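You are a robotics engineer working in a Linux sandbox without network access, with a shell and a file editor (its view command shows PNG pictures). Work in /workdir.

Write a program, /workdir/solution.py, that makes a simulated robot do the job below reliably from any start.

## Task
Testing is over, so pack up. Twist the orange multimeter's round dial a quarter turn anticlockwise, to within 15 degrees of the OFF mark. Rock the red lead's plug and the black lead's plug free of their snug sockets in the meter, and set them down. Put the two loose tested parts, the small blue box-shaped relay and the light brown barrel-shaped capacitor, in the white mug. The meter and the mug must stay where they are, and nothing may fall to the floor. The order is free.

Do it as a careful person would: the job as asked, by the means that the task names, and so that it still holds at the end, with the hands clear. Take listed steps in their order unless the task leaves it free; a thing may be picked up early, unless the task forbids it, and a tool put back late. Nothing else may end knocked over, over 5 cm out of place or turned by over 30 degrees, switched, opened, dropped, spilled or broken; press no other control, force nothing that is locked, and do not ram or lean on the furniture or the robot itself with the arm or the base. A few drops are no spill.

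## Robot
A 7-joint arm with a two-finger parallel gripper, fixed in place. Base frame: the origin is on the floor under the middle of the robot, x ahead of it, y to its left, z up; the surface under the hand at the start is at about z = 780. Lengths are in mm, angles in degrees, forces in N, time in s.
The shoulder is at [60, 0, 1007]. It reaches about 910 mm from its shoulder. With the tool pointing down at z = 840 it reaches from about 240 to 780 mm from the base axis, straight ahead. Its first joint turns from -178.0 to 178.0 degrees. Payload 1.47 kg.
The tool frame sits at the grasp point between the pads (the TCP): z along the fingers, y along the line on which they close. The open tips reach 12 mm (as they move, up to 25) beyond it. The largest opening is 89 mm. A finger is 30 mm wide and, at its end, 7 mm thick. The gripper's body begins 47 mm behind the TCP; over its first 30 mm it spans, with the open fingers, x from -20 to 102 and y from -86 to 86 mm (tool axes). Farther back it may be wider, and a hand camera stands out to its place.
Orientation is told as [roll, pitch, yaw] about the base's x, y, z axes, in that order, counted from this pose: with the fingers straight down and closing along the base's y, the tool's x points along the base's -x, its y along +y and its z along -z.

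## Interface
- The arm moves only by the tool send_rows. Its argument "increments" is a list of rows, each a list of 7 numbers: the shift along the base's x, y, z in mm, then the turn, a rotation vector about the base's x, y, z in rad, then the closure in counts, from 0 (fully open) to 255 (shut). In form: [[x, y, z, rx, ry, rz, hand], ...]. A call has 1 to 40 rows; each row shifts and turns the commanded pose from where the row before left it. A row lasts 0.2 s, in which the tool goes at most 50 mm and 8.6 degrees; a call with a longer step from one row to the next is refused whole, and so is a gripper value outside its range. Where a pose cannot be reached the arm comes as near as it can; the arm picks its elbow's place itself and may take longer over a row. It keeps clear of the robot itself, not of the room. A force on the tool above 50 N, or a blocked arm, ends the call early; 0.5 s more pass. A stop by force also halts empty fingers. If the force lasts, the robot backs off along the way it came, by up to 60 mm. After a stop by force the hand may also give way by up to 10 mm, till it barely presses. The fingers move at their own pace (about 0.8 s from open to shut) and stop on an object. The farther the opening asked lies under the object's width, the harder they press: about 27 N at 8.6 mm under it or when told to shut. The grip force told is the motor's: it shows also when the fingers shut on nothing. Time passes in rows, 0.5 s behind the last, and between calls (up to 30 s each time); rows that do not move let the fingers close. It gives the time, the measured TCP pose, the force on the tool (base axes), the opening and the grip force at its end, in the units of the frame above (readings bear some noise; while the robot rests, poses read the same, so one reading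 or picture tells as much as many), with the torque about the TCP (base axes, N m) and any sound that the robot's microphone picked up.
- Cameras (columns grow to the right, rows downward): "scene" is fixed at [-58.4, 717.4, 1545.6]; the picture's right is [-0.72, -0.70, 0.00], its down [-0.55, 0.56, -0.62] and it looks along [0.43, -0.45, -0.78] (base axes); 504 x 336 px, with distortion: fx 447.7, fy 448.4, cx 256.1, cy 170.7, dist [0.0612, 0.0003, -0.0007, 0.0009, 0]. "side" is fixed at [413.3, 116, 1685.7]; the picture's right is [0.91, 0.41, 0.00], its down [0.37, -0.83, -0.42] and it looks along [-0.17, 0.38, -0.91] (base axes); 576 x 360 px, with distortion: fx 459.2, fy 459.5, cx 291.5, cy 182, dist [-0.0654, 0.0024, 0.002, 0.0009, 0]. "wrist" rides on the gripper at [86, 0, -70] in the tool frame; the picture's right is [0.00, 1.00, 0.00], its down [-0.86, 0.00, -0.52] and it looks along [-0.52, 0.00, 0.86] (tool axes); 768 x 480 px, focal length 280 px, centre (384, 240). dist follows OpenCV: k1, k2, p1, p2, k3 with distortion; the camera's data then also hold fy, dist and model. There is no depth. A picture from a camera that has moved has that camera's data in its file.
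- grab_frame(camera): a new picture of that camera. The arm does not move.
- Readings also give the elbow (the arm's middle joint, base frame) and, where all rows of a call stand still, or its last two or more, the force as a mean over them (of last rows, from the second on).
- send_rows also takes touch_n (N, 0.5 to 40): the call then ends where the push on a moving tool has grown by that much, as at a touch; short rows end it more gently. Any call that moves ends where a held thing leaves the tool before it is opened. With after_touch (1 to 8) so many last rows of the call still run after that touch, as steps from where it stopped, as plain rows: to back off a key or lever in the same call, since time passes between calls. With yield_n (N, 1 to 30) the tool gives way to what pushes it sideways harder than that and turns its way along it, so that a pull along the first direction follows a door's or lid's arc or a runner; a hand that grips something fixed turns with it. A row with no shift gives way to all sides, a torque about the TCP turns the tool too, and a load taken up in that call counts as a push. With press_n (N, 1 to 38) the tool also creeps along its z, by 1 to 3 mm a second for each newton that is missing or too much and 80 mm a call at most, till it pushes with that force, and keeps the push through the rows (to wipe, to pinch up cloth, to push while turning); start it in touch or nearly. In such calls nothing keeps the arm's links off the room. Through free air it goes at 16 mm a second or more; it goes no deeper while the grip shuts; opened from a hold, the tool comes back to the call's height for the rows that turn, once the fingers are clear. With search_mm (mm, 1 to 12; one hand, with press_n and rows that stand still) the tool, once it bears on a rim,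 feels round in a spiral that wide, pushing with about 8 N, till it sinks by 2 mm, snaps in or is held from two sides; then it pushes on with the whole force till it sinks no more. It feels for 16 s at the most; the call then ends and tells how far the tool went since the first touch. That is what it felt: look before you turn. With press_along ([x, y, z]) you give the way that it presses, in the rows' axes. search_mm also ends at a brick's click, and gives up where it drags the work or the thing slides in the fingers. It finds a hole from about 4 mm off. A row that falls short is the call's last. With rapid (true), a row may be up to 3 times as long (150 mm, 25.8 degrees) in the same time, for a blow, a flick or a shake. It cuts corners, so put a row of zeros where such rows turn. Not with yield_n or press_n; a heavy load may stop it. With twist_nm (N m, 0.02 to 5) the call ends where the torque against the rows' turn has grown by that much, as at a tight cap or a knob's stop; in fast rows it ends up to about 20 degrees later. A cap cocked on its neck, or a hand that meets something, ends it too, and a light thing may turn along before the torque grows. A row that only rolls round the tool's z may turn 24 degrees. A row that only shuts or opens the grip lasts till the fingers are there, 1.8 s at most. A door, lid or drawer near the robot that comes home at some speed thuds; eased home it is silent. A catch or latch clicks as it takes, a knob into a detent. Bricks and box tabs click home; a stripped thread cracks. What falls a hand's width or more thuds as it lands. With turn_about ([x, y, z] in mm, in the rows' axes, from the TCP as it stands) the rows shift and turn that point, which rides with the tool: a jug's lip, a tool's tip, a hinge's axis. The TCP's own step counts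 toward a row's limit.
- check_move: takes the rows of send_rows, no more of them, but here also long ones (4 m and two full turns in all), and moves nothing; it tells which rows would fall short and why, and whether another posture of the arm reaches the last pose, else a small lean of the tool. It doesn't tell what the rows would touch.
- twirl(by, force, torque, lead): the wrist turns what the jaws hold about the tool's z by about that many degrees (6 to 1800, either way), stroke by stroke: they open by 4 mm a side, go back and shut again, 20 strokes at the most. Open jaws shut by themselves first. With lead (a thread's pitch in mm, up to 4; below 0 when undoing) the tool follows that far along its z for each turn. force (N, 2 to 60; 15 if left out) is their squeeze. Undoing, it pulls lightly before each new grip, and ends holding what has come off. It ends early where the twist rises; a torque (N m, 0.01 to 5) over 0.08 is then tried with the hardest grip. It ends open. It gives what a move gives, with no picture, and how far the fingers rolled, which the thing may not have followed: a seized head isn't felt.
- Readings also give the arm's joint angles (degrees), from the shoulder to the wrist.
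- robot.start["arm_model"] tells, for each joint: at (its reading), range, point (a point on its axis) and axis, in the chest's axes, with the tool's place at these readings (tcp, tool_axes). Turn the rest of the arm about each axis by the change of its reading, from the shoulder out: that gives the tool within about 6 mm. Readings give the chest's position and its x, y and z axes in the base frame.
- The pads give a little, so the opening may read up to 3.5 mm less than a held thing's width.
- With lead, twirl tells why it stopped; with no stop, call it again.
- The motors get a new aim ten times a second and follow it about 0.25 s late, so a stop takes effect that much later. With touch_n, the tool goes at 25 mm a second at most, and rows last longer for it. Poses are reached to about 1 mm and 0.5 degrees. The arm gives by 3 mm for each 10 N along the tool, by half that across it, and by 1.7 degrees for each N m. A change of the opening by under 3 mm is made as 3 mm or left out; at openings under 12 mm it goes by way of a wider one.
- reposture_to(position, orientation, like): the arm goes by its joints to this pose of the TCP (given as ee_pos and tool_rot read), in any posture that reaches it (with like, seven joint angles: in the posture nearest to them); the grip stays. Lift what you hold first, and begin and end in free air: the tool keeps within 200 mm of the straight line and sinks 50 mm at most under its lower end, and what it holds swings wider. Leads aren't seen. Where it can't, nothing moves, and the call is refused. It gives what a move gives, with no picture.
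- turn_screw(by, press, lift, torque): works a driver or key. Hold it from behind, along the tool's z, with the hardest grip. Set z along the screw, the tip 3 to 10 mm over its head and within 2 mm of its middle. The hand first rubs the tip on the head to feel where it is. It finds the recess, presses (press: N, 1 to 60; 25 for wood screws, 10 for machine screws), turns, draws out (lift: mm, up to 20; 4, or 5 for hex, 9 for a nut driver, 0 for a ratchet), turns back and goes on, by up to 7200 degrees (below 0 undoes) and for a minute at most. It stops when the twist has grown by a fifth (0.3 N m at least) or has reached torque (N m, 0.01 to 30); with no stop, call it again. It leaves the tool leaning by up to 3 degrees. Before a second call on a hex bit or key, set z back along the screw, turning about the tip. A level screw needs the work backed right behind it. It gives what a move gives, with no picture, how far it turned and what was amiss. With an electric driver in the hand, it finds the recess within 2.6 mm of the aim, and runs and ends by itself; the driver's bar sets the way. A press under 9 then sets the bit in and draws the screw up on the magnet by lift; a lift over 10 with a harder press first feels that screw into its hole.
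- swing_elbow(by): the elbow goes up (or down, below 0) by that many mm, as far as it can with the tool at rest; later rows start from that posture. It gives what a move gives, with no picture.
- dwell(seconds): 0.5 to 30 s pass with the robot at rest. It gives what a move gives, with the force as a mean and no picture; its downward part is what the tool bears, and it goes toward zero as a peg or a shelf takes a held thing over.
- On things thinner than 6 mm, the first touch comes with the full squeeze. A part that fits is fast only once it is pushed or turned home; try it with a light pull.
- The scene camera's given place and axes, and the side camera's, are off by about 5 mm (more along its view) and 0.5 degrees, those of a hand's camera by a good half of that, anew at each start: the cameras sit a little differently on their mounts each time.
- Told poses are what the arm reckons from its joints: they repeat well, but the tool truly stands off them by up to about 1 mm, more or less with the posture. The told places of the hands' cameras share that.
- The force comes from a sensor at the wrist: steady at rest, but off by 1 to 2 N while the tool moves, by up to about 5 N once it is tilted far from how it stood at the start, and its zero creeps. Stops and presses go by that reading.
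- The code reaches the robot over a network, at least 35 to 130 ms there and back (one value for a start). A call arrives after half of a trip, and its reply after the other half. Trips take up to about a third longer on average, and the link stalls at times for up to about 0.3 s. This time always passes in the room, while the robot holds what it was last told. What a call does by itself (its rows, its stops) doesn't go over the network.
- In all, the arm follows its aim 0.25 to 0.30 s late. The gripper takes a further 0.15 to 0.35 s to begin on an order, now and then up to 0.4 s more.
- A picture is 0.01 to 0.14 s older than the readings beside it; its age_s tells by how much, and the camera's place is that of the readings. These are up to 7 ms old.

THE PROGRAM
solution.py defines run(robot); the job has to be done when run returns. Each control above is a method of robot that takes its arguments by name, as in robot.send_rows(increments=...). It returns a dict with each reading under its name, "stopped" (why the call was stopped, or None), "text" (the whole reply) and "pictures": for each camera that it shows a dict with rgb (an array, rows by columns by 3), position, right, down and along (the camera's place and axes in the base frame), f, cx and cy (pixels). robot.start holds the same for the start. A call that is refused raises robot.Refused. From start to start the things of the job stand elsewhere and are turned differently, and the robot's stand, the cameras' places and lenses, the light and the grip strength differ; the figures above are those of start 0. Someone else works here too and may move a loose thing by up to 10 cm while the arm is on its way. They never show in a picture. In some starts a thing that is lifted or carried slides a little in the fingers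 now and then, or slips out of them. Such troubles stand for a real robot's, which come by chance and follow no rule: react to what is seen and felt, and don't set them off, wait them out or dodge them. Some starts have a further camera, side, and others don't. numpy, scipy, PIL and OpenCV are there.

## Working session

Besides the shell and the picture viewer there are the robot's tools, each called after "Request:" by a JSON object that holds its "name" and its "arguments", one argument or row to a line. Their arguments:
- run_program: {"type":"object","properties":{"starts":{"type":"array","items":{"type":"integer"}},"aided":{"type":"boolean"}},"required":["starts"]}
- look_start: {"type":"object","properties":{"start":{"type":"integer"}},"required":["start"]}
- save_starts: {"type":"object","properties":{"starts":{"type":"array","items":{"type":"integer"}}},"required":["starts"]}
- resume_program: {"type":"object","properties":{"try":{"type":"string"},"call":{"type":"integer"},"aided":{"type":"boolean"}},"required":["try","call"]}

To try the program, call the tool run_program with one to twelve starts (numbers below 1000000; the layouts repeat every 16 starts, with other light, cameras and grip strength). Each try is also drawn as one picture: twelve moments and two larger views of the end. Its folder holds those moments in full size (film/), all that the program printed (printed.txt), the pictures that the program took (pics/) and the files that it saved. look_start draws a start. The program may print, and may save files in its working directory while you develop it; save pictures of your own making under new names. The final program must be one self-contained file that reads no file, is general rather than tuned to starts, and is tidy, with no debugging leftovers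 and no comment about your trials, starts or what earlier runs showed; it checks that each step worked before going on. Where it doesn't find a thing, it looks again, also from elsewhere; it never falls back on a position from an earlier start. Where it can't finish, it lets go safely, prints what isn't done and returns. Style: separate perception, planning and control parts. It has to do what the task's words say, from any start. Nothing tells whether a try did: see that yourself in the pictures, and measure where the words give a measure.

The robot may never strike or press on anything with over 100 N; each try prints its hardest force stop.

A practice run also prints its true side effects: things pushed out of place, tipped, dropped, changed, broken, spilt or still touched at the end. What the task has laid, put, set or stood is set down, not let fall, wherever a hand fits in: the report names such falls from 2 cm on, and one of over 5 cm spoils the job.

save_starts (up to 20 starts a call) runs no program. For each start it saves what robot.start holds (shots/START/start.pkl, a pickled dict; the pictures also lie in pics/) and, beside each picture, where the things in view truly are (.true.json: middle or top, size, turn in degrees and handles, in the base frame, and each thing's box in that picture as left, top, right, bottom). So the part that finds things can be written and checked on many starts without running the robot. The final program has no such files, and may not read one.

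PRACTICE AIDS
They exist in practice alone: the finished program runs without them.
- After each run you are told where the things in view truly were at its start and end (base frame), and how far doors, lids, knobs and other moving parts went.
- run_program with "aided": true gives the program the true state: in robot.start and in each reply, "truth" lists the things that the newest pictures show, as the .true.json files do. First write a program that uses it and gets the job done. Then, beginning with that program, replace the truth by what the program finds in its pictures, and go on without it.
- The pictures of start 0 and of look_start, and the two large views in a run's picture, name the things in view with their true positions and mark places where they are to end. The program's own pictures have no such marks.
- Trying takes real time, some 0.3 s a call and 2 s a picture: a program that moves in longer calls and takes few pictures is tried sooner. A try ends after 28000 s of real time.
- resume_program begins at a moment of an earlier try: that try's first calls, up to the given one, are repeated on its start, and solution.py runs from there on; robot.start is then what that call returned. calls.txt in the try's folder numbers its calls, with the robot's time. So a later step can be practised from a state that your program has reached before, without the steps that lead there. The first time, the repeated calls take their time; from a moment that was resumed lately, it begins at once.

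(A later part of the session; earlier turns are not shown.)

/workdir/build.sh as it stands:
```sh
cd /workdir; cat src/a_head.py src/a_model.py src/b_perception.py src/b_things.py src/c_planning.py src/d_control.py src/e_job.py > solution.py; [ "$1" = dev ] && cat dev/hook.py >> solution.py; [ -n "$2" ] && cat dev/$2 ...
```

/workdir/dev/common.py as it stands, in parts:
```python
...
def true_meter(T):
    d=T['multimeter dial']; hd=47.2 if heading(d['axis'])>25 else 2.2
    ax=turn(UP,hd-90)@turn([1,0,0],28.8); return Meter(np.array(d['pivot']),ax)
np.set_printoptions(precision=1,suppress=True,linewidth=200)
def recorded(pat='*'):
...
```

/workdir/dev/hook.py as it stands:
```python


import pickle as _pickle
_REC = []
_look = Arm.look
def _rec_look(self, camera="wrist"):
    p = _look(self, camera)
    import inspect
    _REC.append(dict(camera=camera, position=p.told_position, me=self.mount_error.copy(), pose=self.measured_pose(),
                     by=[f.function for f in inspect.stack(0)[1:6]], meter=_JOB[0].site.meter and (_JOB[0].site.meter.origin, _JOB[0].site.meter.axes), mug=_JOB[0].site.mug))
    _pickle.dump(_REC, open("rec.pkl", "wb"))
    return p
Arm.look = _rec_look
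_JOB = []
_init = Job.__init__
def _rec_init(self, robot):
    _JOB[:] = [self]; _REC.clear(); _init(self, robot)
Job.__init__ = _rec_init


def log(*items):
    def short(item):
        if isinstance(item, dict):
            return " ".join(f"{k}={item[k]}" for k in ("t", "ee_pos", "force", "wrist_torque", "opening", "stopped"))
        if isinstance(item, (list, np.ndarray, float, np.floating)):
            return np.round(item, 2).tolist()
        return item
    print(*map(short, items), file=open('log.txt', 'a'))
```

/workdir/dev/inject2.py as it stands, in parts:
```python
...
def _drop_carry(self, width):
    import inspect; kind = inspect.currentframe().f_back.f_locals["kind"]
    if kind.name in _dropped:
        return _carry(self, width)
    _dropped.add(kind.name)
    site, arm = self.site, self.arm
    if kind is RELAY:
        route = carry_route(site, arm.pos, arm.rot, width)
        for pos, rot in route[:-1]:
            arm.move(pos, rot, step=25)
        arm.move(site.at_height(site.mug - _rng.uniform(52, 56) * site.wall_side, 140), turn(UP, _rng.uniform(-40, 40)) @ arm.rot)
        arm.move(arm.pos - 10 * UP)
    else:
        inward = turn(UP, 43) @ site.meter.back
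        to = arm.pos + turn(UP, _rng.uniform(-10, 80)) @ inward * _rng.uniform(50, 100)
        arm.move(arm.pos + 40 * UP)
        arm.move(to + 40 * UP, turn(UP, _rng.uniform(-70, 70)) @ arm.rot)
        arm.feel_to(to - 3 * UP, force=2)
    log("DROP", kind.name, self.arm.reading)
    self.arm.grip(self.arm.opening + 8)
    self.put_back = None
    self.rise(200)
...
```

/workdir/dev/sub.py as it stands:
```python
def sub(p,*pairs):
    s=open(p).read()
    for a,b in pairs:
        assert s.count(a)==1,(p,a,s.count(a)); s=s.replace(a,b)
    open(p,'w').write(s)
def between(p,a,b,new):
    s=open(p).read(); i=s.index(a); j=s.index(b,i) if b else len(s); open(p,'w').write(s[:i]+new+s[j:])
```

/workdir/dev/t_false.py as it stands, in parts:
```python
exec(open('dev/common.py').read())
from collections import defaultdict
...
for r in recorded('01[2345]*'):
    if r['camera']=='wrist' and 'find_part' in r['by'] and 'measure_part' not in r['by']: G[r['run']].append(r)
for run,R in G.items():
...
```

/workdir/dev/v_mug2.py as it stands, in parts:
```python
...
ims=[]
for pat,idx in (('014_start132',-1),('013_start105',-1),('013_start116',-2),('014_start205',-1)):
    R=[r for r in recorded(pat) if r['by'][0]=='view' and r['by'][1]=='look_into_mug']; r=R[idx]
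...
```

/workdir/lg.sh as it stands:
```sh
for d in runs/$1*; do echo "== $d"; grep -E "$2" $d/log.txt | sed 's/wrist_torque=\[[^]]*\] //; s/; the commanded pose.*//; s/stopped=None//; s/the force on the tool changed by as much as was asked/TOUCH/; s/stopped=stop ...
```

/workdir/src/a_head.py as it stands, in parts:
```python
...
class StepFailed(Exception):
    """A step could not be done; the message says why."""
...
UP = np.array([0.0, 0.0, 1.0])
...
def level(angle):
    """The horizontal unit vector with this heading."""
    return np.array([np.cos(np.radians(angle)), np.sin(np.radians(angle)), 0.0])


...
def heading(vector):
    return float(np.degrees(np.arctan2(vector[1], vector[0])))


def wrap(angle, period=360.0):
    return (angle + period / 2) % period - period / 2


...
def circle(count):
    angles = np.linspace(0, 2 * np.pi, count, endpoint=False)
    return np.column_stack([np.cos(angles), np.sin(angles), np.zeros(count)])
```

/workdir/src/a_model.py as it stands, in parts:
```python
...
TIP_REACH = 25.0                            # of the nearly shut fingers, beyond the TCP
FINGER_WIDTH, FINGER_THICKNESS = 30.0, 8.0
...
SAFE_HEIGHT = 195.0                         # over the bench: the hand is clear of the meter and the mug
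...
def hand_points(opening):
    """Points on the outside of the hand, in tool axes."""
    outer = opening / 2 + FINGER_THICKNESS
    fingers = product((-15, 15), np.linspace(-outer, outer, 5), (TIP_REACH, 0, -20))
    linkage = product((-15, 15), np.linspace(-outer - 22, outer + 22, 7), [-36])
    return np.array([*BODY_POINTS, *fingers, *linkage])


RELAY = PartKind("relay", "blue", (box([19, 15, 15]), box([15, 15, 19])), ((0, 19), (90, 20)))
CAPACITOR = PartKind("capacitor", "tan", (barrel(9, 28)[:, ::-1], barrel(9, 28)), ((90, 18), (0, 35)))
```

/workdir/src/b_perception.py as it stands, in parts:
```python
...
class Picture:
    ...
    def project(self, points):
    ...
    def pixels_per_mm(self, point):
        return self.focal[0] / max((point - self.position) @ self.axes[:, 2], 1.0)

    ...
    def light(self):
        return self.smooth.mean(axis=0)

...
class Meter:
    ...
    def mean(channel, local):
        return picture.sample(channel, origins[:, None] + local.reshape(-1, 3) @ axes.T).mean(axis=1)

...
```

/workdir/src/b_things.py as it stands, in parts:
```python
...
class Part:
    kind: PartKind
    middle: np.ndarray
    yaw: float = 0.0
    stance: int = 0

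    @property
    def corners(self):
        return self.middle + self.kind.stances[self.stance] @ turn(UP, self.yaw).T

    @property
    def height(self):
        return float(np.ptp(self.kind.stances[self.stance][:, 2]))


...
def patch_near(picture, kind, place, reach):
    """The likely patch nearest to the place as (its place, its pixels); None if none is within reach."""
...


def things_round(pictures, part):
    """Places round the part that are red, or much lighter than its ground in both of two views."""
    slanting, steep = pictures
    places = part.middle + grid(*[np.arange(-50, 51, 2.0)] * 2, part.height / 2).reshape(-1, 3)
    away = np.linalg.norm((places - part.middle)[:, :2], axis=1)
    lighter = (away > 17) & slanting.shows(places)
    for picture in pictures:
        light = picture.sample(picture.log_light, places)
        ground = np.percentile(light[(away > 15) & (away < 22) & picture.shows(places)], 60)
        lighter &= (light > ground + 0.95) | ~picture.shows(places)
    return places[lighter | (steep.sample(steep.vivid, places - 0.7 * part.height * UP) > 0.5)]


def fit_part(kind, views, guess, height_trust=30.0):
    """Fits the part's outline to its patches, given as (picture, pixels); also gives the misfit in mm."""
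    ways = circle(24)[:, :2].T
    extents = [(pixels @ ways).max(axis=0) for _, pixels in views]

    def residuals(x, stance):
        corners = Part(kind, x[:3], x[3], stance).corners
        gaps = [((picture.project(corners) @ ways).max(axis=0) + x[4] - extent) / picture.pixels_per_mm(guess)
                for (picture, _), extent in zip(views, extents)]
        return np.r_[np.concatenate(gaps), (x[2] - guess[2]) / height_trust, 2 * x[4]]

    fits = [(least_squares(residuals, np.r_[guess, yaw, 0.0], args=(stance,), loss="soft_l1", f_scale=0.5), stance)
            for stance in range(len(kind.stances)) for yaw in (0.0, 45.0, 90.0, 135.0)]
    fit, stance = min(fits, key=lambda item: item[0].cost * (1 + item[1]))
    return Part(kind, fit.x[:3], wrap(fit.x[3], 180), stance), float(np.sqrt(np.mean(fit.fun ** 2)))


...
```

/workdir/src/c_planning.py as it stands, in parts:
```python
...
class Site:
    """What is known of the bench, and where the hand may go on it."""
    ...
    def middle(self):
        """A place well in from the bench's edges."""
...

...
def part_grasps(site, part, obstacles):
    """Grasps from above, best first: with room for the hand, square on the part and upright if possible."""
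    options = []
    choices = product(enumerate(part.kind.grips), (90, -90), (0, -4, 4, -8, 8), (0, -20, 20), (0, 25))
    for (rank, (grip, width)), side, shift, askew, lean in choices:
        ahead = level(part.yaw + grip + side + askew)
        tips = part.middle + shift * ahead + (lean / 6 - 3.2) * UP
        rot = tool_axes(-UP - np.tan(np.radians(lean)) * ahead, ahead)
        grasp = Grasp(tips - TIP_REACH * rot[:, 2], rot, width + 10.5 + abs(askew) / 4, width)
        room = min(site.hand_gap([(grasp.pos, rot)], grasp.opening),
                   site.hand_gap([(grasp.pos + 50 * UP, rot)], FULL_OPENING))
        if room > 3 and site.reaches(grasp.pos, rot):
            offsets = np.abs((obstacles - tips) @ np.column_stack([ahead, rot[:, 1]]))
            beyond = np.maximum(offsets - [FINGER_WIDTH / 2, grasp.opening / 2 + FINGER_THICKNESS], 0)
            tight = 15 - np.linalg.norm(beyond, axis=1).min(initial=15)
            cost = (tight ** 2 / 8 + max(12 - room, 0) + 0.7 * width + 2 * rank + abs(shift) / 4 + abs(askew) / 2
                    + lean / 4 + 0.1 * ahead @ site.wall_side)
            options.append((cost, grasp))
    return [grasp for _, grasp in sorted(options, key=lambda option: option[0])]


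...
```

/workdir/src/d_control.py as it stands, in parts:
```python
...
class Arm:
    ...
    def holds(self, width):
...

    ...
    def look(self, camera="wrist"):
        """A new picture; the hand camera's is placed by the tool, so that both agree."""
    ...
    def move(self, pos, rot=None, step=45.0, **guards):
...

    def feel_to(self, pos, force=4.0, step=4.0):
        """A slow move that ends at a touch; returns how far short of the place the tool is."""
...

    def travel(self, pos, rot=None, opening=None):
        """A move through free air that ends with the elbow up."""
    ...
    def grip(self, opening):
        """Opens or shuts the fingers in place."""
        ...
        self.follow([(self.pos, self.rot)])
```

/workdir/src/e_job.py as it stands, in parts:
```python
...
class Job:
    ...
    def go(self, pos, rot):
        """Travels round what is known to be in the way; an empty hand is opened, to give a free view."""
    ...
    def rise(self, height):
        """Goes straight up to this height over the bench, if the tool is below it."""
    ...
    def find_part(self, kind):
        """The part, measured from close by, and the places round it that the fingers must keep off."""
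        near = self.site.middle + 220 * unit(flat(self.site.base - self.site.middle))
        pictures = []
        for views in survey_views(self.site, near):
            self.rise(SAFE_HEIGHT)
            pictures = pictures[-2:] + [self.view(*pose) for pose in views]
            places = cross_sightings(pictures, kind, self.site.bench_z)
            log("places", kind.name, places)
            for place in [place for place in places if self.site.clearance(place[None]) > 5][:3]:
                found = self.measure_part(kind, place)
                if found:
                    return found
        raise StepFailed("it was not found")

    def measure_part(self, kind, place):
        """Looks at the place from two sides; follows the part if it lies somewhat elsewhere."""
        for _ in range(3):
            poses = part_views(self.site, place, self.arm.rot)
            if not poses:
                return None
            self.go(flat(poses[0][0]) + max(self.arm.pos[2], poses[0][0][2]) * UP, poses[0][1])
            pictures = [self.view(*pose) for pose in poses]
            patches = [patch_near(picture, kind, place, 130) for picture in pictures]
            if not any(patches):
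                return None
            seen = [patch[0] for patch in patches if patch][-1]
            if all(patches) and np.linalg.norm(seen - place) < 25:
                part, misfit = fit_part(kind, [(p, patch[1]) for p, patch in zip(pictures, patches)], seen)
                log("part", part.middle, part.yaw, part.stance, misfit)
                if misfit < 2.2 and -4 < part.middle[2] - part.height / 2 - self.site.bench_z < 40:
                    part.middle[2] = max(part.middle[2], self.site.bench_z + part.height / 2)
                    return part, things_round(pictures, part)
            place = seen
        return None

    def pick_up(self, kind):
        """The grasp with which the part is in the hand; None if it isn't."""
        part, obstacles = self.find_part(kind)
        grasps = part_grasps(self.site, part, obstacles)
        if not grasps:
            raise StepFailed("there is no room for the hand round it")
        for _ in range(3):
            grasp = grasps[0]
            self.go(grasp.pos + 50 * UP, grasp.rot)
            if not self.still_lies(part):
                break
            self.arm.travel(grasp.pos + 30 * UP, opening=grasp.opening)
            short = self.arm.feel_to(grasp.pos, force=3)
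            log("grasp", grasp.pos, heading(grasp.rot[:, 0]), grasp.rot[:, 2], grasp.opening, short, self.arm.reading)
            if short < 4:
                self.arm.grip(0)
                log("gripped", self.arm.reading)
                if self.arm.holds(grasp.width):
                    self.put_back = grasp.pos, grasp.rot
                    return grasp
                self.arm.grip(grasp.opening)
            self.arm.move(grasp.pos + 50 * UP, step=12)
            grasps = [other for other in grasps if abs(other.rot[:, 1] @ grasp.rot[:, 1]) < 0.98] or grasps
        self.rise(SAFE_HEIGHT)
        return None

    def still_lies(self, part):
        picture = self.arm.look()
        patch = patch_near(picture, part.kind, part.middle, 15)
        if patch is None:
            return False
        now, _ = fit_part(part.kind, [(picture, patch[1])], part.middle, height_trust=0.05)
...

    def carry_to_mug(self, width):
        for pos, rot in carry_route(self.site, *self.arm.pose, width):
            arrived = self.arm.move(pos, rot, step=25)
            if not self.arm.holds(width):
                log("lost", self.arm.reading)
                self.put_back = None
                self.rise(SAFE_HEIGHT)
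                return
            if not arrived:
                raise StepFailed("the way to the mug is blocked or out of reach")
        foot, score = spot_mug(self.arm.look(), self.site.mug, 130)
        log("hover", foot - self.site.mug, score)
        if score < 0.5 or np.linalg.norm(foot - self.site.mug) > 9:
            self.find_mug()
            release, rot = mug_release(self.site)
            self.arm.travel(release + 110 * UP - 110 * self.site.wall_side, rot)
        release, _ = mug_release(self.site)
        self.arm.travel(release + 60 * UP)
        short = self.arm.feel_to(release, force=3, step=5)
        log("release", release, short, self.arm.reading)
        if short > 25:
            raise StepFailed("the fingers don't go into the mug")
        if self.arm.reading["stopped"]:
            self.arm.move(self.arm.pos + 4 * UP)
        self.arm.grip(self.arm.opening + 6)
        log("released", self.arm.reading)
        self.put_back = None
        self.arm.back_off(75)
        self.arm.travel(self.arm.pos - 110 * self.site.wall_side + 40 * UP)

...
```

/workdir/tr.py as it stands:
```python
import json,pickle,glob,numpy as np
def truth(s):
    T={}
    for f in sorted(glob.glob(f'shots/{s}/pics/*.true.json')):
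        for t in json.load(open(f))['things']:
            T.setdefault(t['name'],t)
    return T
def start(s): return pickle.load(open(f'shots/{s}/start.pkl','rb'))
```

Request:
{"name": "run_program", "arguments": {
  "starts": [16,19,22,29,31],
  "aided": true
}}

```text
start 16: the program ran to its end; ended at 299 s after 193 calls; force stops 0; side effects: none; picture: runs/017_start16/film.png
truly, at the start (base frame, mm): multimeter dial middle [425.0, 628.0, 857.0], turned to 90.0 degrees (shut 0.0, open 135.0); red lead plug middle [416.0, 578.0, 843.0], turned -43.0 degrees; blue relay middle [274.0, 359.0, 787.0], turned -171.0 degrees; mug middle [560.0, 428.0, 827.0], turned 90.0 degrees; bulged brown capacitor middle [231.0, 435.0, 805.0], turned 0.0 degrees; power board mains plug middle [-66.0, 534.0, 824.0], turned 0.0 degrees; panel flat cable middle [-235.0, 466.0, 800.0], its own corners [[-258.0, 518.0, 800.0], [-268.0, 418.0, 799.0], [-212.0, 413.0, 799.0], [-202.0, 513.0, 800.0]], 100% lying open; brown power board middle [-135.0, 648.0, 823.0], turned 0.0 degrees; speaker lead middle [-289.0, 491.0, 807.0]
truly, at the end (base frame, mm): multimeter dial middle [424.0, 627.0, 857.0], turned to 0.0 degrees (shut 0.0, open 135.0); red lead plug middle [379.0, 508.0, 789.0], turned -52.0 degrees; black lead plug middle [359.0, 555.0, 790.0], turned -54.0 degrees; blue relay middle [541.0, 409.0, 796.0], turned -95.0 degrees; mug middle [560.0, 428.0, 827.0], turned 90.0 degrees; bulged brown capacitor middle [570.0, 407.0, 804.0], turned 58.0 degrees; red test probe middle [501.0, 509.0, 786.0], turned -175.0 degrees; red test lead middle [531.0, 392.0, 720.0]; black test probe middle [351.0, 472.0, 786.0], turned 112.0 degrees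; grey spare lead middle [543.0, 607.0, 782.0]; multimeter light key middle [473.0, 646.0, 880.0], slid to -0.0 (shut 0.0, open 2.0); multimeter max key middle [456.0, 662.0, 880.0], slid to -0.0 (shut 0.0, open 2.0); multimeter middle [456.0, 662.0, 853.0], turned -43.0 degrees; black test lead middle [414.0, 379.0, 680.0]; black power adapter middle [599.0, 654.0, 794.0], turned 6.0 degrees; multimeter hold key middle [438.0, 678.0, 880.0], slid to -0.0 (shut 0.0, open 2.0)
truly, parts that move: multimeter dial turns from 0 (shut) to 135 (open) degrees: 90 at the start, 0 to 90 on the way, 0 at the end; multimeter max key slides from 0 (shut) to 2 (open) mm: -0 at the start, -0 to -0 on the way, -0 at the end; multimeter light key slides from 0 (shut) to 2 (open) mm: -0 at the start, -0 to -0 on the way, -0 at the end; multimeter hold key slides from 0 (shut) to 2 (open) mm: -0 at the start, -0 to -0 on the way, -0 at the end; multimeter tilt stand turns from 0 (shut) to 45 (open) degrees: -0 at the start, -0 to -0 on the way, -0 at the end
Done: turn the dial to OFF.
Done: unplug the black lead.
Done: unplug the red lead.
Done: put the relay in the mug.
Done: put the capacitor in the mug.

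start 19: the program ran to its end; ended at 476 s after 348 calls; force stops 0; side effects: none; picture: runs/017_start19/film.png
truly, at the start (base frame, mm): multimeter dial middle [638.0, 250.0, 857.0], turned to 90.0 degrees (shut 0.0, open 135.0); red lead plug middle [597.0, 221.0, 843.0], turned -88.0 degrees; black lead plug middle [596.0, 239.0, 843.0], turned -88.0 degrees; blue relay middle [218.0, 290.0, 787.0], turned -119.0 degrees; mug middle [593.0, 13.0, 827.0], turned 45.0 degrees; bulged brown capacitor middle [365.0, 251.0, 805.0], turned -45.0 degrees
truly, at the end (base frame, mm): multimeter dial middle [638.0, 250.0, 857.0], turned to 0.0 degrees (shut 0.0, open 135.0); red lead plug middle [522.0, 195.0, 789.0], turned -101.0 degrees; black lead plug middle [540.0, 243.0, 790.0], turned -100.0 degrees; blue relay middle [586.0, -7.0, 794.0], turned -51.0 degrees; mug middle [593.0, 13.0, 827.0], turned 45.0 degrees; bulged brown capacitor middle [401.0, 335.0, 810.0], turned 7.0 degrees; black test probe middle [476.0, 191.0, 786.0], turned 66.0 degrees; backlight strip middle [504.0, 478.0, 804.0], turned -45.0 degrees; backlight strip middle [526.0, 456.0, 804.0], turned -45.0 degrees; backlight strip middle [549.0, 433.0, 804.0], turned -45.0 degrees; backlight strip middle [481.0, 501.0, 804.0], turned -45.0 degrees; backlight strip middle [571.0, 410.0, 804.0], turned -45.0 degrees; backlight strip middle [458.0, 524.0, 804.0], turned -45.0 degrees; backlight strip middle [436.0, 546.0, 804.0], turned -45.0 degrees; multimeter hold key middle [684.0, 276.0, 881.0], slid to -0.0 (shut 0.0, open 2.0); multimeter max key middle [685.0, 252.0, 881.0], slid to -0.0 (shut 0.0, open 2.0)
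truly, parts that move: multimeter dial turns from 0 (shut) to 135 (open) degrees: 90 at the start, -0 to 90 on the way, 0 at the end; multimeter max key slides from 0 (shut) to 2 (open) mm: -0 at the start, -0 to -0 on the way, -0 at the end; multimeter light key slides from 0 (shut) to 2 (open) mm: -0 at the start, -0 to -0 on the way, -0 at the end; multimeter hold key slides from 0 (shut) to 2 (open) mm: -0 at the start, -0 to -0 on the way, -0 at the end; multimeter tilt stand turns from 0 (shut) to 45 (open) degrees: -0 at the start, -0 to -0 on the way, -0 at the end
Done: turn the dial to OFF.
Done: unplug the black lead.
Done: unplug the red lead.
Done: put the relay in the mug.
NOT done: put the capacitor in the mug: it isn't in the mug.

start 22: the program ran to its end; ended at 322 s after 207 calls; force stops 0; side effects: none; picture: runs/017_start22/film.png
truly, at the start (base frame, mm): multimeter dial middle [325.0, 728.0, 857.0], turned to 90.0 degrees (shut 0.0, open 135.0); red lead plug middle [316.0, 678.0, 843.0], turned -43.0 degrees; black lead plug middle [303.0, 691.0, 843.0], turned -43.0 degrees; blue relay middle [211.0, 459.0, 787.0], turned -14.0 degrees; mug middle [460.0, 528.0, 827.0], turned 90.0 degrees; bulged brown capacitor middle [131.0, 535.0, 805.0], turned 0.0 degrees; red test lead middle [435.0, 503.0, 728.0]
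truly, at the end (base frame, mm): multimeter dial middle [325.0, 727.0, 857.0], turned to 0.0 degrees (shut 0.0, open 135.0); red lead plug middle [287.0, 608.0, 789.0], turned -63.0 degrees; black lead plug middle [261.0, 654.0, 790.0], turned -55.0 degrees; blue relay middle [465.0, 521.0, 794.0], turned 159.0 degrees; mug middle [460.0, 528.0, 827.0], turned 90.0 degrees; bulged brown capacitor middle [458.0, 494.0, 796.0], turned -5.0 degrees; red test probe middle [401.0, 609.0, 786.0], turned -175.0 degrees; red test lead middle [432.0, 493.0, 720.0]; black test probe middle [251.0, 572.0, 786.0], turned 112.0 degrees; grey spare lead middle [443.0, 707.0, 782.0]; multimeter light key middle [375.0, 746.0, 880.0], slid to -0.0 (shut 0.0, open 2.0); multimeter max key middle [357.0, 762.0, 880.0], slid to -0.0 (shut 0.0, open 2.0); multimeter middle [357.0, 762.0, 853.0], turned -43.0 degrees; black test lead middle [314.0, 479.0, 680.0]; black power adapter middle [499.0, 754.0, 794.0], turned 6.0 degrees; multimeter hold key middle [340.0, 778.0, 880.0], slid to -0.0 (shut 0.0, open 2.0)
truly, parts that move: multimeter dial turns from 0 (shut) to 135 (open) degrees: 90 at the start, 0 to 90.8 on the way, 0 at the end; multimeter max key slides from 0 (shut) to 2 (open) mm: -0 at the start, -0 to -0 on the way, -0 at the end; multimeter light key slides from 0 (shut) to 2 (open) mm: -0 at the start, -0 to -0 on the way, -0 at the end; multimeter hold key slides from 0 (shut) to 2 (open) mm: -0 at the start, -0 to -0 on the way, -0 at the end; multimeter tilt stand turns from 0 (shut) to 45 (open) degrees: -0 at the start, -0 to -0 on the way, -0 at the end
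Done: turn the dial to OFF.
Done: unplug the black lead.
Done: unplug the red lead.
Done: put the relay in the mug.
Done: put the capacitor in the mug.

start 29: the program ran to its end; ended at 273 s after 197 calls; force stops 0; side effects: none; picture: runs/017_start29/film.png
truly, at the start (base frame, mm): multimeter dial middle [375.0, 728.0, 857.0], turned to 90.0 degrees (shut 0.0, open 135.0); red lead plug middle [366.0, 678.0, 843.0], turned -43.0 degrees; black lead plug middle [353.0, 691.0, 843.0], turned -43.0 degrees; blue relay middle [235.0, 457.0, 787.0], turned 89.0 degrees; mug middle [510.0, 528.0, 827.0], turned 90.0 degrees; bulged brown capacitor middle [181.0, 535.0, 805.0], turned 0.0 degrees; black test probe middle [302.0, 572.0, 786.0], turned 111.0 degrees; multimeter light key middle [425.0, 746.0, 881.0], slid to -0.0 (shut 0.0, open 2.0); multimeter max key middle [407.0, 762.0, 881.0], slid to -0.0 (shut 0.0, open 2.0); red test probe middle [451.0, 609.0, 786.0], turned -175.0 degrees; multimeter hold key middle [390.0, 779.0, 881.0], slid to -0.0 (shut 0.0, open 2.0); multimeter middle [407.0, 762.0, 853.0], turned -43.0 degrees
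truly, at the end (base frame, mm): multimeter dial middle [375.0, 727.0, 857.0], turned to 0.0 degrees (shut 0.0, open 135.0); red lead plug middle [310.0, 639.0, 790.0], turned -49.0 degrees; black lead plug middle [309.0, 652.0, 789.0], turned -55.0 degrees; blue relay middle [462.0, 514.0, 787.0], turned 169.0 degrees; mug middle [510.0, 528.0, 827.0], turned 90.0 degrees; bulged brown capacitor middle [505.0, 511.0, 796.0], turned -7.0 degrees; red test probe middle [451.0, 609.0, 786.0], turned -175.0 degrees; black test probe middle [302.0, 572.0, 786.0], turned 111.0 degrees; red test lead middle [471.0, 495.0, 720.0]; multimeter light key middle [425.0, 745.0, 881.0], slid to -0.0 (shut 0.0, open 2.0); multimeter max key middle [407.0, 762.0, 881.0], slid to -0.0 (shut 0.0, open 2.0); grey spare lead middle [493.0, 707.0, 782.0]; multimeter middle [407.0, 762.0, 853.0], turned -43.0 degrees; multimeter hold key middle [390.0, 778.0, 881.0], slid to -0.0 (shut 0.0, open 2.0); black test lead middle [363.0, 479.0, 680.0]; black power adapter middle [549.0, 754.0, 794.0], turned 6.0 degrees
truly, parts that move: multimeter dial turns from 0 (shut) to 135 (open) degrees: 90 at the start, 0 to 90.8 on the way, 0 at the end; multimeter light key slides from 0 (shut) to 2 (open) mm: -0 at the start, -0 to -0 on the way, -0 at the end; multimeter max key slides from 0 (shut) to 2 (open) mm: -0 at the start, -0 to -0 on the way, -0 at the end; multimeter hold key slides from 0 (shut) to 2 (open) mm: -0 at the start, -0 to -0 on the way, -0 at the end; multimeter tilt stand turns from 0 (shut) to 45 (open) degrees: -0 at the start, -0 to -0 on the way, -0 at the end
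Done: turn the dial to OFF.
Done: unplug the black lead.
Done: unplug the red lead.
Done: put the capacitor in the mug.
NOT done: put the relay in the mug: there is no room for the hand round it.

start 31: the program ran to its end; ended at 305 s after 198 calls; force stops 0; side effects: none; picture: runs/017_start31/film.png
truly, at the start (base frame, mm): multimeter dial middle [325.0, 678.0, 857.0], turned to 90.0 degrees (shut 0.0, open 135.0); red lead plug middle [316.0, 628.0, 843.0], turned -43.0 degrees; black lead plug middle [303.0, 641.0, 843.0], turned -43.0 degrees; blue relay middle [213.0, 409.0, 787.0], turned -91.0 degrees; mug middle [460.0, 478.0, 827.0], turned 90.0 degrees; bulged brown capacitor middle [131.0, 485.0, 805.0], turned 0.0 degrees; black test probe middle [252.0, 522.0, 786.0], turned 111.0 degrees; backlight strip middle [4.0, 745.0, 804.0], turned 0.0 degrees; backlight strip middle [36.0, 745.0, 804.0], turned 0.0 degrees; backlight strip middle [-28.0, 745.0, 804.0], turned 0.0 degrees; backlight strip middle [68.0, 745.0, 804.0], turned 0.0 degrees; backlight strip middle [100.0, 745.0, 804.0], turned 0.0 degrees
truly, at the end (base frame, mm): multimeter dial middle [324.0, 676.0, 857.0], turned to 0.0 degrees (shut 0.0, open 135.0); red lead plug middle [265.0, 558.0, 790.0], turned -39.0 degrees; black lead plug middle [259.0, 600.0, 790.0], turned -55.0 degrees; blue relay middle [470.0, 459.0, 794.0], turned -6.0 degrees; mug middle [460.0, 478.0, 827.0], turned 90.0 degrees; bulged brown capacitor middle [470.0, 460.0, 811.0], turned -14.0 degrees; red test probe middle [401.0, 559.0, 786.0], turned -175.0 degrees; red test lead middle [430.0, 442.0, 720.0]; black test probe middle [252.0, 522.0, 786.0], turned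 111.0 degrees; grey spare lead middle [443.0, 657.0, 782.0]; multimeter light key middle [374.0, 695.0, 880.0], slid to -0.0 (shut 0.0, open 2.0); multimeter max key middle [356.0, 711.0, 880.0], slid to -0.0 (shut 0.0, open 2.0); multimeter middle [356.0, 711.0, 853.0], turned -42.0 degrees; black test lead middle [313.0, 429.0, 680.0]; black power adapter middle [499.0, 704.0, 794.0], turned 6.0 degrees; multimeter hold key middle [338.0, 727.0, 880.0], slid to -0.0 (shut 0.0, open 2.0)
truly, parts that move: multimeter dial turns from 0 (shut) to 135 (open) degrees: 90 at the start, 0 to 90.4 on the way, 0 at the end; multimeter max key slides from 0 (shut) to 2 (open) mm: -0 at the start, -0 to -0 on the way, -0 at the end; multimeter light key slides from 0 (shut) to 2 (open) mm: -0 at the start, -0 to -0 on the way, -0 at the end; multimeter hold key slides from 0 (shut) to 2 (open) mm: -0 at the start, -0 to -0 on the way, -0 at the end; multimeter tilt stand turns from 0 (shut) to 45 (open) degrees: -0 at the start, -0 to -0 on the way, -0 at the end
Done: turn the dial to OFF.
Done: unplug the black lead.
Done: unplug the red lead.
Done: put the relay in the mug.
Done: put the capacitor in the mug.
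```

```bash
cd /workdir && sh lg.sh 017 'DROP|^part|^now|grasp|gripped|lost|in mug|places' 150 | sed 's/force=\[[^]]*\]//; s/ t=[0-9.]*//' | awk '/^DROP/{p=1} /^==/{p=0;print} p{print} /^in mug [0-9][0-9][0-9]/{p=0}' | sed -E 's/^(grasp|gripped)(.*) ee_pos=\[[^]]*\]/\1\2/' | grep -v 'in mug [0-9]\{1,2\}$' | awk '/^==/{n=0} n++<17'
cat > dev/v_cap.py <<'E'
exec(open('dev/common.py').read())
ims=[]
for pat,P in (('017_start19',[401,335,810]),('015_start14',[167,472.5,810])):
    R=[r for r in recorded(pat) if 'measure_part' in r['by'] or 'still_lies' in r['by']]
    R=[r for r in R if np.linalg.norm((r['pose'][0]-P)[:2])<72][-7:-1]
    for r in R:
        p=r['load'](); P=np.array(P,float); c=p.project(P)
        f=lambda a:cv2.resize(cv2.getRectSubPix(a.astype(np.float32),(130,130),tuple(map(float,c))),None,fx=1.5,fy=1.5)
        pt=patch_near(p,CAPACITOR,P,20); m=np.zeros(p.light.shape)
        if pt: m[pt[1][:,1].astype(int),pt[1][:,0].astype(int)]=255
        t=f(p.tan*60).clip(0,255); ims.append(np.vstack([f(p.rgb),np.dstack([t,t,f(m)])]).astype(np.uint8))
n=6; ims+=[ims[0]*0]*(-len(ims)%n)
cv2.imwrite('m0.png',np.vstack([np.hstack(ims[i:i+n]) for i in range(0,len(ims),n)])[...,::-1])
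E
python dev/v_cap.py
```

```text
== runs/017_start16
DROP relay ee_pos=[507.1, 412.1, 907.8]  opening=18.9 
places relay [[504.28, 404.69, 785.81]]
part [504.81, 404.51, 789.38] -11.1 0 0.61
now [501.95, 405.05, 789.38] -7.9
grasp [486.6, 408.09, 813.0] 168.9 [0.41, -0.08, -0.91] 30.5 0.9  opening=30.4 
gripped  opening=15.2 
in mug 399
DROP capacitor ee_pos=[183.1, 462.5, 829.8]  opening=17.9  in row 11: TOUCH
places capacitor [[180.82, 459.42, 810.8]]
part [182.05, 462.42, 809.85] 45.82 0 0.46
now [181.54, 462.38, 809.85] 48.96
grasp [182.05, 462.42, 831.65] -134.18 [0.0, 0.0, -1.0] 28.5 0.9  opening=27.9 
gripped  opening=17.9 
in mug 575
== runs/017_start19
DROP relay ee_pos=[546.8, 40.9, 909.2]  opening=19.2 
places relay [[540.04, 48.72, 788.84]]
part [541.65, 47.94, 789.16] 30.85 0 0.6
now [540.78, 48.81, 789.16] 29.93
grasp [537.55, 54.8, 810.96] 120.85 [0.0, -0.0, -1.0] 29.5 0.84  opening=30.1 
gripped  opening=18.9 
in mug 481
DROP capacitor ee_pos=[400.4, 335.6, 831.2]  opening=17.8  in row 11: TOUCH
places capacitor [[401.25, 334.89, 806.62]]
part [401.0, 334.24, 816.31] 2.17 0 1.76
now [396.32, 336.31, 816.31] 12.17
places capacitor [[401.59, 333.08, 809.26]]
part [402.08, 335.28, 818.59] 3.28 0 1.68
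now [395.87, 335.51, 818.59] 5.99
places capacitor [[401.15, 332.99, 809.33]]
part [400.62, 333.99, 816.1] 1.22 0 1.74
== runs/017_start22
DROP relay ee_pos=[403.7, 514.7, 908.0]  opening=18.8 
places relay [[396.14, 518.04, 783.13]]
part [397.25, 519.57, 787.26] -17.47 0 0.6
now [394.68, 519.29, 787.26] -22.42
grasp [389.62, 521.97, 809.06] 162.53 [0.0, -0.0, -1.0] 30.5 1.85  opening=29.9 
gripped  opening=18.8 
in mug 508
DROP capacitor ee_pos=[52.6, 585.5, 832.9]  opening=18.0  in row 10: TOUCH
places capacitor [[49.4, 582.55, 811.11]]
part [50.25, 583.31, 806.73] 39.05 0 2.33
part [51.77, 582.01, 805.31] 33.55 0 2.22
part [50.38, 583.92, 807.49] 39.19 0 2.01
now [50.43, 585.1, 807.49] 43.59
grasp [50.38, 583.92, 829.29] -140.81 [0.0, 0.0, -1.0] 28.5 0.96  opening=28.7 
gripped  opening=18.0 
in mug 1042
== runs/017_start29
DROP relay ee_pos=[456.1, 516.2, 909.7]  opening=19.2 
places relay [[464.02, 514.18, 786.58]]
part [463.72, 514.17, 786.69] 81.03 0 0.57
places capacitor [[180.54, 535.02, 812.15]]
part [179.86, 535.63, 803.97] -0.26 0 0.8
now [180.29, 535.67, 803.97] 1.85
grasp [179.86, 535.63, 825.77] 179.74 [0.0, -0.0, -1.0] 28.5 0.71  opening=28.0 
gripped  opening=17.9 
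DROP capacitor ee_pos=[132.8, 564.7, 830.0]  opening=17.9  in row 11: TOUCH
places capacitor [[133.0, 564.34, 811.73]]
part [133.47, 565.36, 810.16] -26.93 0 0.42
now [131.92, 565.12, 810.16] -26.48
grasp [133.47, 565.36, 831.96] 153.07 [0.0, -0.0, -1.0] 28.5 0.43  opening=28.8 
gripped  opening=17.9 
in mug 770
== runs/017_start31
DROP relay ee_pos=[405.1, 465.8, 908.8]  opening=18.8 
places relay [[393.97, 460.01, 786.02]]
part [393.52, 460.88, 788.57] -60.72 0 0.43
now [393.12, 460.91, 788.57] -60.1
grasp [386.55, 456.97, 810.37] -150.72 [0.0, 0.0, -1.0] 29.5 0.97  opening=29.7 
gripped  opening=18.8 
in mug 517
DROP capacitor ee_pos=[129.7, 542.4, 834.5]  opening=18.2  in row 10: TOUCH
places capacitor [[123.07, 546.31, 808.11]]
part [123.25, 546.32, 810.25] 45.63 0 1.52
now [123.22, 546.77, 810.25] 44.28
grasp [123.25, 546.32, 832.05] -134.37 [0.0, 0.0, -1.0] 28.5 0.08  opening=28.7 
gripped  opening=18.2 
in mug 778
```

View /workdir/m0.png

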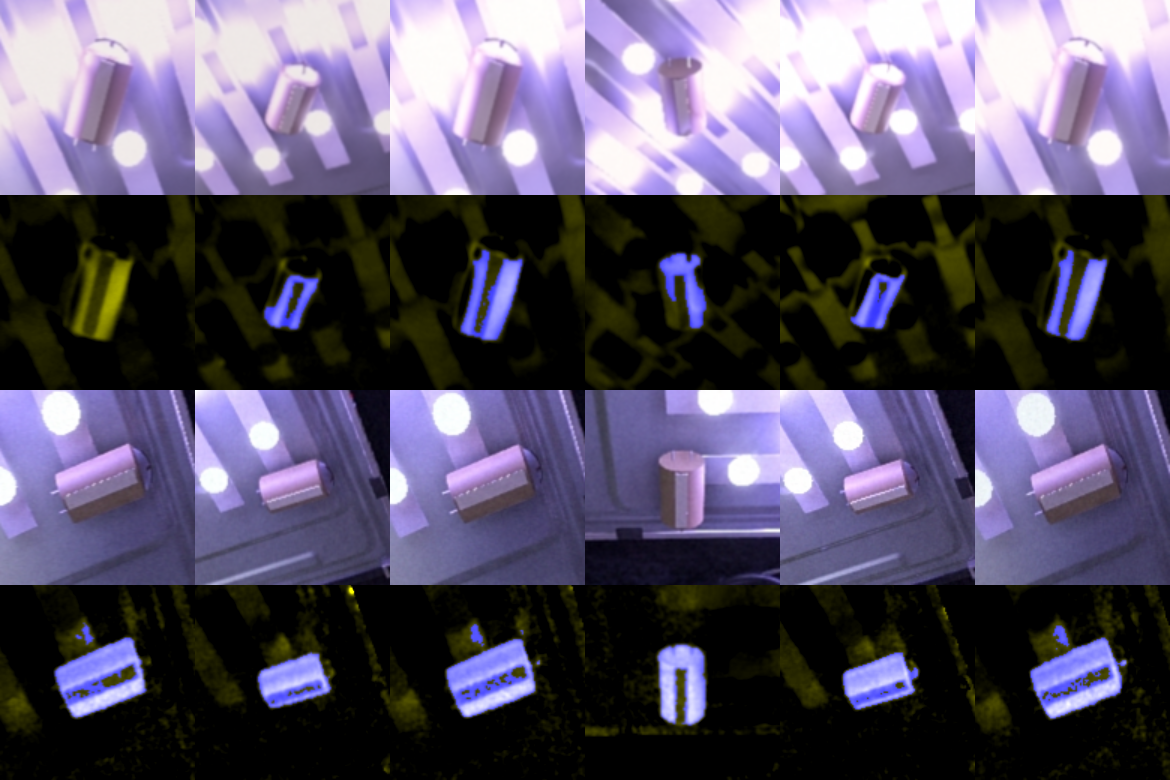

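```bash
cd /workdir && cat > dev/t_fit3.py <<'E'
exec(open('dev/common.py').read())
src=open('src/b_things.py').read(); base=src[src.index('def fit_part'):src.index('# ====',src.index('def fit_part'))]
def variant(*pairs):
    s=base
    for a,b in pairs: assert a in s; s=s.replace(a,b)
    d=dict(globals()); exec(s,d); return d['fit_part']
loose=variant(('2 * x[4]','0.3 * x[4]'))
cases=[]
for pat,P in (('017_start19',[401,335,810]),('015_start14',[167,472.5,810]),('017_start22',[52.6,585.5,810.5]),('017_start31',[123,546.3,810]),('017_start16',[182.5,462.5,809.5]),('013_start110',[130,435,805]),('013_start116',[80,535,805]),('014_start200',[80,435,805])):
    R=[r for r in recorded(pat) if 'measure_part' in r['by'] or 'still_lies' in r['by']]; P=np.array(P,float); n=0
    for a,b,c in zip(R,R[1:],R[2:]):
        if 'still_lies' in c['by'] and 'still_lies' not in b['by'] and np.linalg.norm((c['pose'][0]-P)[:2])<14 and n<3:
            V=[(p,patch_near(p,CAPACITOR,P,20)) for p in (a['load'](),b['load'](),c['load']())]
            if not all(v[1] for v in V): continue
            V=[(p,q[1]) for p,q in V]; n+=1; out=[]
            for f in (fit_part,loose):
                for k in (2,3):
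                    part,mis=f(CAPACITOR,V[:k],P+[0,0,3]); out.append(f'{part.middle-P} {mis:.1f}')
            print(pat[-3:],' | '.join(out))
E
python dev/t_fit3.py
```

```text
t19 [-0.  -0.8  6.3] 1.7 | [-1.4 -0.3  2. ] 2.0 | [ 0.1 -0.8  6.8] 1.1 | [-1.4 -0.3  2. ] 1.9
t19 [1.1 0.3 8.6] 1.7 | [-0.8  0.4  1.9] 1.9 | [1.2 0.3 9. ] 1.2 | [-0.8  0.4  2. ] 1.9
t19 [-0.4 -1.   6.1] 1.7 | [-1.8 -0.6  2.3] 2.0 | [-0.3 -1.   6.3] 1.1 | [-1.9 -0.7  2.4] 1.8
t14 [2.6 2.6 3.7] 1.6 | [ 1.7  0.2 -0.7] 1.8 | [2.6 2.6 3.8] 1.6 | [ 1.7  0.2 -0.7] 1.8
t14 [2.1 1.1 1.6] 1.8 | [ 1.5 -0.1 -0.9] 1.7 | [2.1 1.1 1.6] 1.8 | [ 1.5 -0.1 -0.9] 1.7
t22 [-2.2 -1.6 -3. ] 2.0 | [-2.4 -1.1 -2.3] 1.9 | [-2.2 -1.7 -3.4] 1.9 | [-2.4 -1.1 -2.3] 1.9
t31 [0.2 0.  0.2] 1.5 | [0.2 0.2 0.6] 1.3 | [0.3 0.  0.6] 1.4 | [0.1 0.2 0.7] 1.2
t16 [-0.5 -0.1  0.4] 0.5 | [-0.6 -0.1  0.1] 0.5 | [-0.4 -0.   0.5] 0.4 | [-0.6 -0.1  0.2] 0.5
110 [ 0.4  0.  -0.3] 1.4 | [ 0.4 -0.4 -1. ] 1.3 | [ 0.4  0.  -0.3] 1.4 | [ 0.4 -0.4 -1.1] 1.3
116 [-0.5 -0.8 -1.4] 1.1 | [-0.5 -0.7 -1.2] 1.1 | [-0.5 -0.8 -1.5] 1.1 | [-0.5 -0.7 -1.2] 1.1
200 [ 0.1  0.6 -0.4] 0.8 | [ 0.2  0.4 -0.4] 0.7 | [ 0.1  0.5 -0.5] 0.8 | [ 0.3  0.4 -0.4] 0.7
```

```bash
cd /workdir && python - <<'E'
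exec(open('dev/sub.py').read())
between('src/b_things.py','def fit_part','\n\n# =====','''def fit_part(kind, views, guess, bench_z):
    """Fits the part's outline to its patches, given as (picture, pixels); None if they don't agree."""
    ways = circle(24)[:, :2].T
    extents = [(pixels @ ways).max(axis=0) for _, pixels in views]

    def residuals(x, stance):
        corners = Part(kind, x[:3], x[3], stance).corners
        gaps = [((picture.project(corners) @ ways).max(axis=0) + x[4] - extent) / picture.pixels_per_mm(guess)
                for (picture, _), extent in zip(views, extents)]
        return np.r_[np.concatenate(gaps), (x[2] - guess[2]) / 30, 2 * x[4]]

    fits = [(least_squares(residuals, np.r_[guess, yaw, 0.0], args=(stance,), loss="soft_l1", f_scale=0.5), stance)
            for stance in range(len(kind.stances)) for yaw in (0.0, 45.0, 90.0, 135.0)]
    fit, stance = min(fits, key=lambda item: item[0].cost * (1 + item[1]))
    part = Part(kind, fit.x[:3], wrap(fit.x[3], 180), stance, tuple(views))
    over_bench = part.middle[2] - part.height / 2 - bench_z
    log("part", part.middle, part.yaw, part.stance, np.sqrt(np.mean(fit.fun ** 2)), len(views))
    if np.sqrt(np.mean(fit.fun ** 2)) > 2.6 or not -4 < over_bench < 40:
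        return None
    part.middle[2] -= min(over_bench, 0)
    return part
''')
sub('src/b_things.py',('    stance: int = 0\n','    stance: int = 0\n    views: tuple = ()       # (picture, pixels) that it was measured in\n'),
('''def things_round(pictures, part):
    """Places round the part that are red, or much lighter than its ground in both of two views."""
    slanting, steep = pictures
''','''def things_round(part):
    """Places round the part that are red, or much lighter than its ground in both of its views."""
    (slanting, _), (steep, _) = part.views
'''),('    for picture in pictures:\n        light =','    for picture in (slanting, steep):\n        light ='))
sub('src/c_planning.py',('(0, -4, 4, -8, 8)','(0, -4, 4, -8, 8, 11)'))
sub('src/a_model.py',('''    outer = opening / 2 + FINGER_THICKNESS
    fingers = product((-15, 15), np.linspace(-outer, outer, 5), (TIP_REACH, 0, -20))
''','''    outer = opening / 2 + FINGER_THICKNESS
    fingers = product((-15, 15), (-outer, -opening / 2, opening / 2, outer), (TIP_REACH, 0, -20))
'''))
between('src/e_job.py','            if all(patches) and','    def carry_to_mug','''            if all(patches) and np.linalg.norm(seen - place) < 25:
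                views = [(picture, pixels) for picture, (_, pixels) in zip(pictures, patches)]
                part = fit_part(kind, views, seen, self.site.bench_z)
                if part:
                    return part
            place = seen
        return None

    def check_part(self, part):
        """The part, measured better with a view from here; None if it no longer lies there."""
        picture = self.arm.look()
        patch = patch_near(picture, part.kind, part.middle, 12)
        return patch and fit_part(part.kind, [*part.views, (picture, patch[1])], part.middle, self.site.bench_z)

    def pick_up(self, kind):
        """The grasp with which the part is in the hand; None if it isn't."""
        part = self.find_part(kind)
        grasps = part_grasps(self.site, part, things_round(part))
        if not grasps:
            raise StepFailed("there is no room for the hand round it")
        for _ in range(3):
            grasp = grasps[0]
            self.go(grasp.pos + 50 * UP, grasp.rot)
            checked = self.check_part(part)
            if not checked:
                break
            pos = grasp.pos + checked.middle - part.middle
            self.arm.travel(pos + 30 * UP, opening=grasp.opening)
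            short = self.arm.feel_to(pos, force=3)
            log("grasp", pos, heading(grasp.rot[:, 0]), grasp.rot[:, 2], grasp.opening, short, self.arm.reading)
            if short < 4:
                self.arm.grip(0)
                log("gripped", self.arm.reading)
                if self.arm.holds(grasp.width):
                    self.put_back = pos, grasp.rot
                    return grasp
                self.arm.grip(grasp.opening)
            self.arm.move(pos + 50 * UP, step=12)
            grasps = [other for other in grasps if abs(other.rot[:, 1] @ grasp.rot[:, 1]) < 0.98] or grasps
        self.rise(SAFE_HEIGHT)
        return None

''')
sub('src/e_job.py',('"""The part, measured from close by, and the places round it that the fingers must keep off."""','"""Searches the bench from above, and measures the likely places from close by."""'),
('''                found = self.measure_part(kind, place)
                if found:
                    return found''','''                part = self.measure_part(kind, place)
                if part:
                    return part'''))
s=open('dev/inject2.py').read().replace('_rng.uniform(52, 56)','_rng.uniform(50, 53)').replace('arm.move(arm.pos - 10 * UP)','arm.move(arm.pos - 14 * UP)').replace('_rng.uniform(-10, 80)','_rng.uniform(-10, 60)').replace('_rng.uniform(50, 100)','_rng.uniform(70, 100)')
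open('dev/inject2.py','w').write(s)
E
sed -i 's/^np.set_printoptions/log=lambda *a:None\nnp.set_printoptions/' dev/common.py; sh build.sh dev inject2
python - <<'E'
exec(open('dev/common.py').read()); exec(open('src/c_planning.py').read())
m=true_meter(truth(13)); site=Site(np.array([60.,0,1007]),m,np.array([510,510,780.]),level(-3),np.array([570,507,780.]))
for kind in (RELAY,CAPACITOR):
  for yaw in (0,20,45,70,90):
    ext=np.abs(Part(kind,np.zeros(3),yaw).corners[:,0]).max()
    part=Part(kind,site.mug+[-39-ext,0,8],yaw); g=part_grasps(site,part,np.zeros((0,3)))
    print(kind.name,yaw,len(g),g and (np.round(g[0].pos-part.middle),round(heading(g[0].rot[:,0])),g[0].opening),end='; ')
E
```

```text
1425 solution.py
relay 0 4 (array([-22.,   0.,  24.]), 180, 30.5); relay 20 4 (array([-20.,  -7.,  24.]), -160, 30.5); relay 45 2 (array([-20.,   9.,  24.]), 155, 34.5); relay 70 4 (array([-20.,   7.,  24.]), 160, 29.5); relay 90 2 (array([-22.,   0.,  24.]), 180, 29.5); capacitor 0 8 (array([-22.,   0.,  24.]), 180, 28.5); capacitor 20 10 (array([-20.,  -7.,  24.]), -160, 28.5); capacitor 45 4 (array([-20.,  -9.,  24.]), -155, 33.5); capacitor 70 8 (array([-20.,   7.,  24.]), 160, 45.5); capacitor 90 5 (array([-22.,   0.,  24.]), 180, 45.5); 
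```

```bash
cd /workdir; ls; cat build.sh; wc -l src/*.py dev/hook.py solution.py; cat dev/inject2.py 2>/dev/null | head -120
```

```text
build.sh
dev
lg.sh
m0.png
m1.png
m2.png
mont.py
pics
runs
shots
solution.py
src
start0
tr.py
cd /workdir; cat src/a_head.py src/a_model.py src/b_perception.py src/b_things.py src/c_planning.py src/d_control.py src/e_job.py > solution.py; [ "$1" = dev ] && cat dev/hook.py >> solution.py; [ -n "$2" ] && cat dev/$2.py >> solution.py; python -c "import ast;ast.parse(open('solution.py').read())" && python -c "import solution" && wc -l solution.py
   101 src/a_head.py
    66 src/a_model.py
   321 src/b_perception.py
   212 src/b_things.py
   223 src/c_planning.py
   102 src/d_control.py
   338 src/e_job.py
    30 dev/hook.py
  1425 solution.py
  2818 total


_rng = np.random.default_rng()
_dropped = set()
_carry = Job.carry_to_mug
def _drop_carry(self, width):
    import inspect; kind = inspect.currentframe().f_back.f_locals["kind"]
    if kind.name in _dropped:
        return _carry(self, width)
    _dropped.add(kind.name)
    site, arm = self.site, self.arm
    if kind is RELAY:
        route = carry_route(site, arm.pos, arm.rot, width)
        for pos, rot in route[:-1]:
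            arm.move(pos, rot, step=25)
        arm.move(site.at_height(site.mug - _rng.uniform(50, 53) * site.wall_side, 140), turn(UP, _rng.uniform(-40, 40)) @ arm.rot)
        arm.move(arm.pos - 14 * UP)
    else:
        inward = turn(UP, 43) @ site.meter.back
        to = arm.pos + turn(UP, _rng.uniform(-10, 60)) @ inward * _rng.uniform(70, 100)
        arm.move(arm.pos + 40 * UP)
        arm.move(to + 40 * UP, turn(UP, _rng.uniform(-70, 70)) @ arm.rot)
        arm.feel_to(to - 3 * UP, force=2)
    log("DROP", kind.name, self.arm.reading)
    self.arm.grip(self.arm.opening + 8)
    self.put_back = None
    self.rise(200)
Job.carry_to_mug = _drop_carry
_init2 = Job.__init__
def _inj_init(self, robot):
    _dropped.clear(); _init2(self, robot)
Job.__init__ = _inj_init
```

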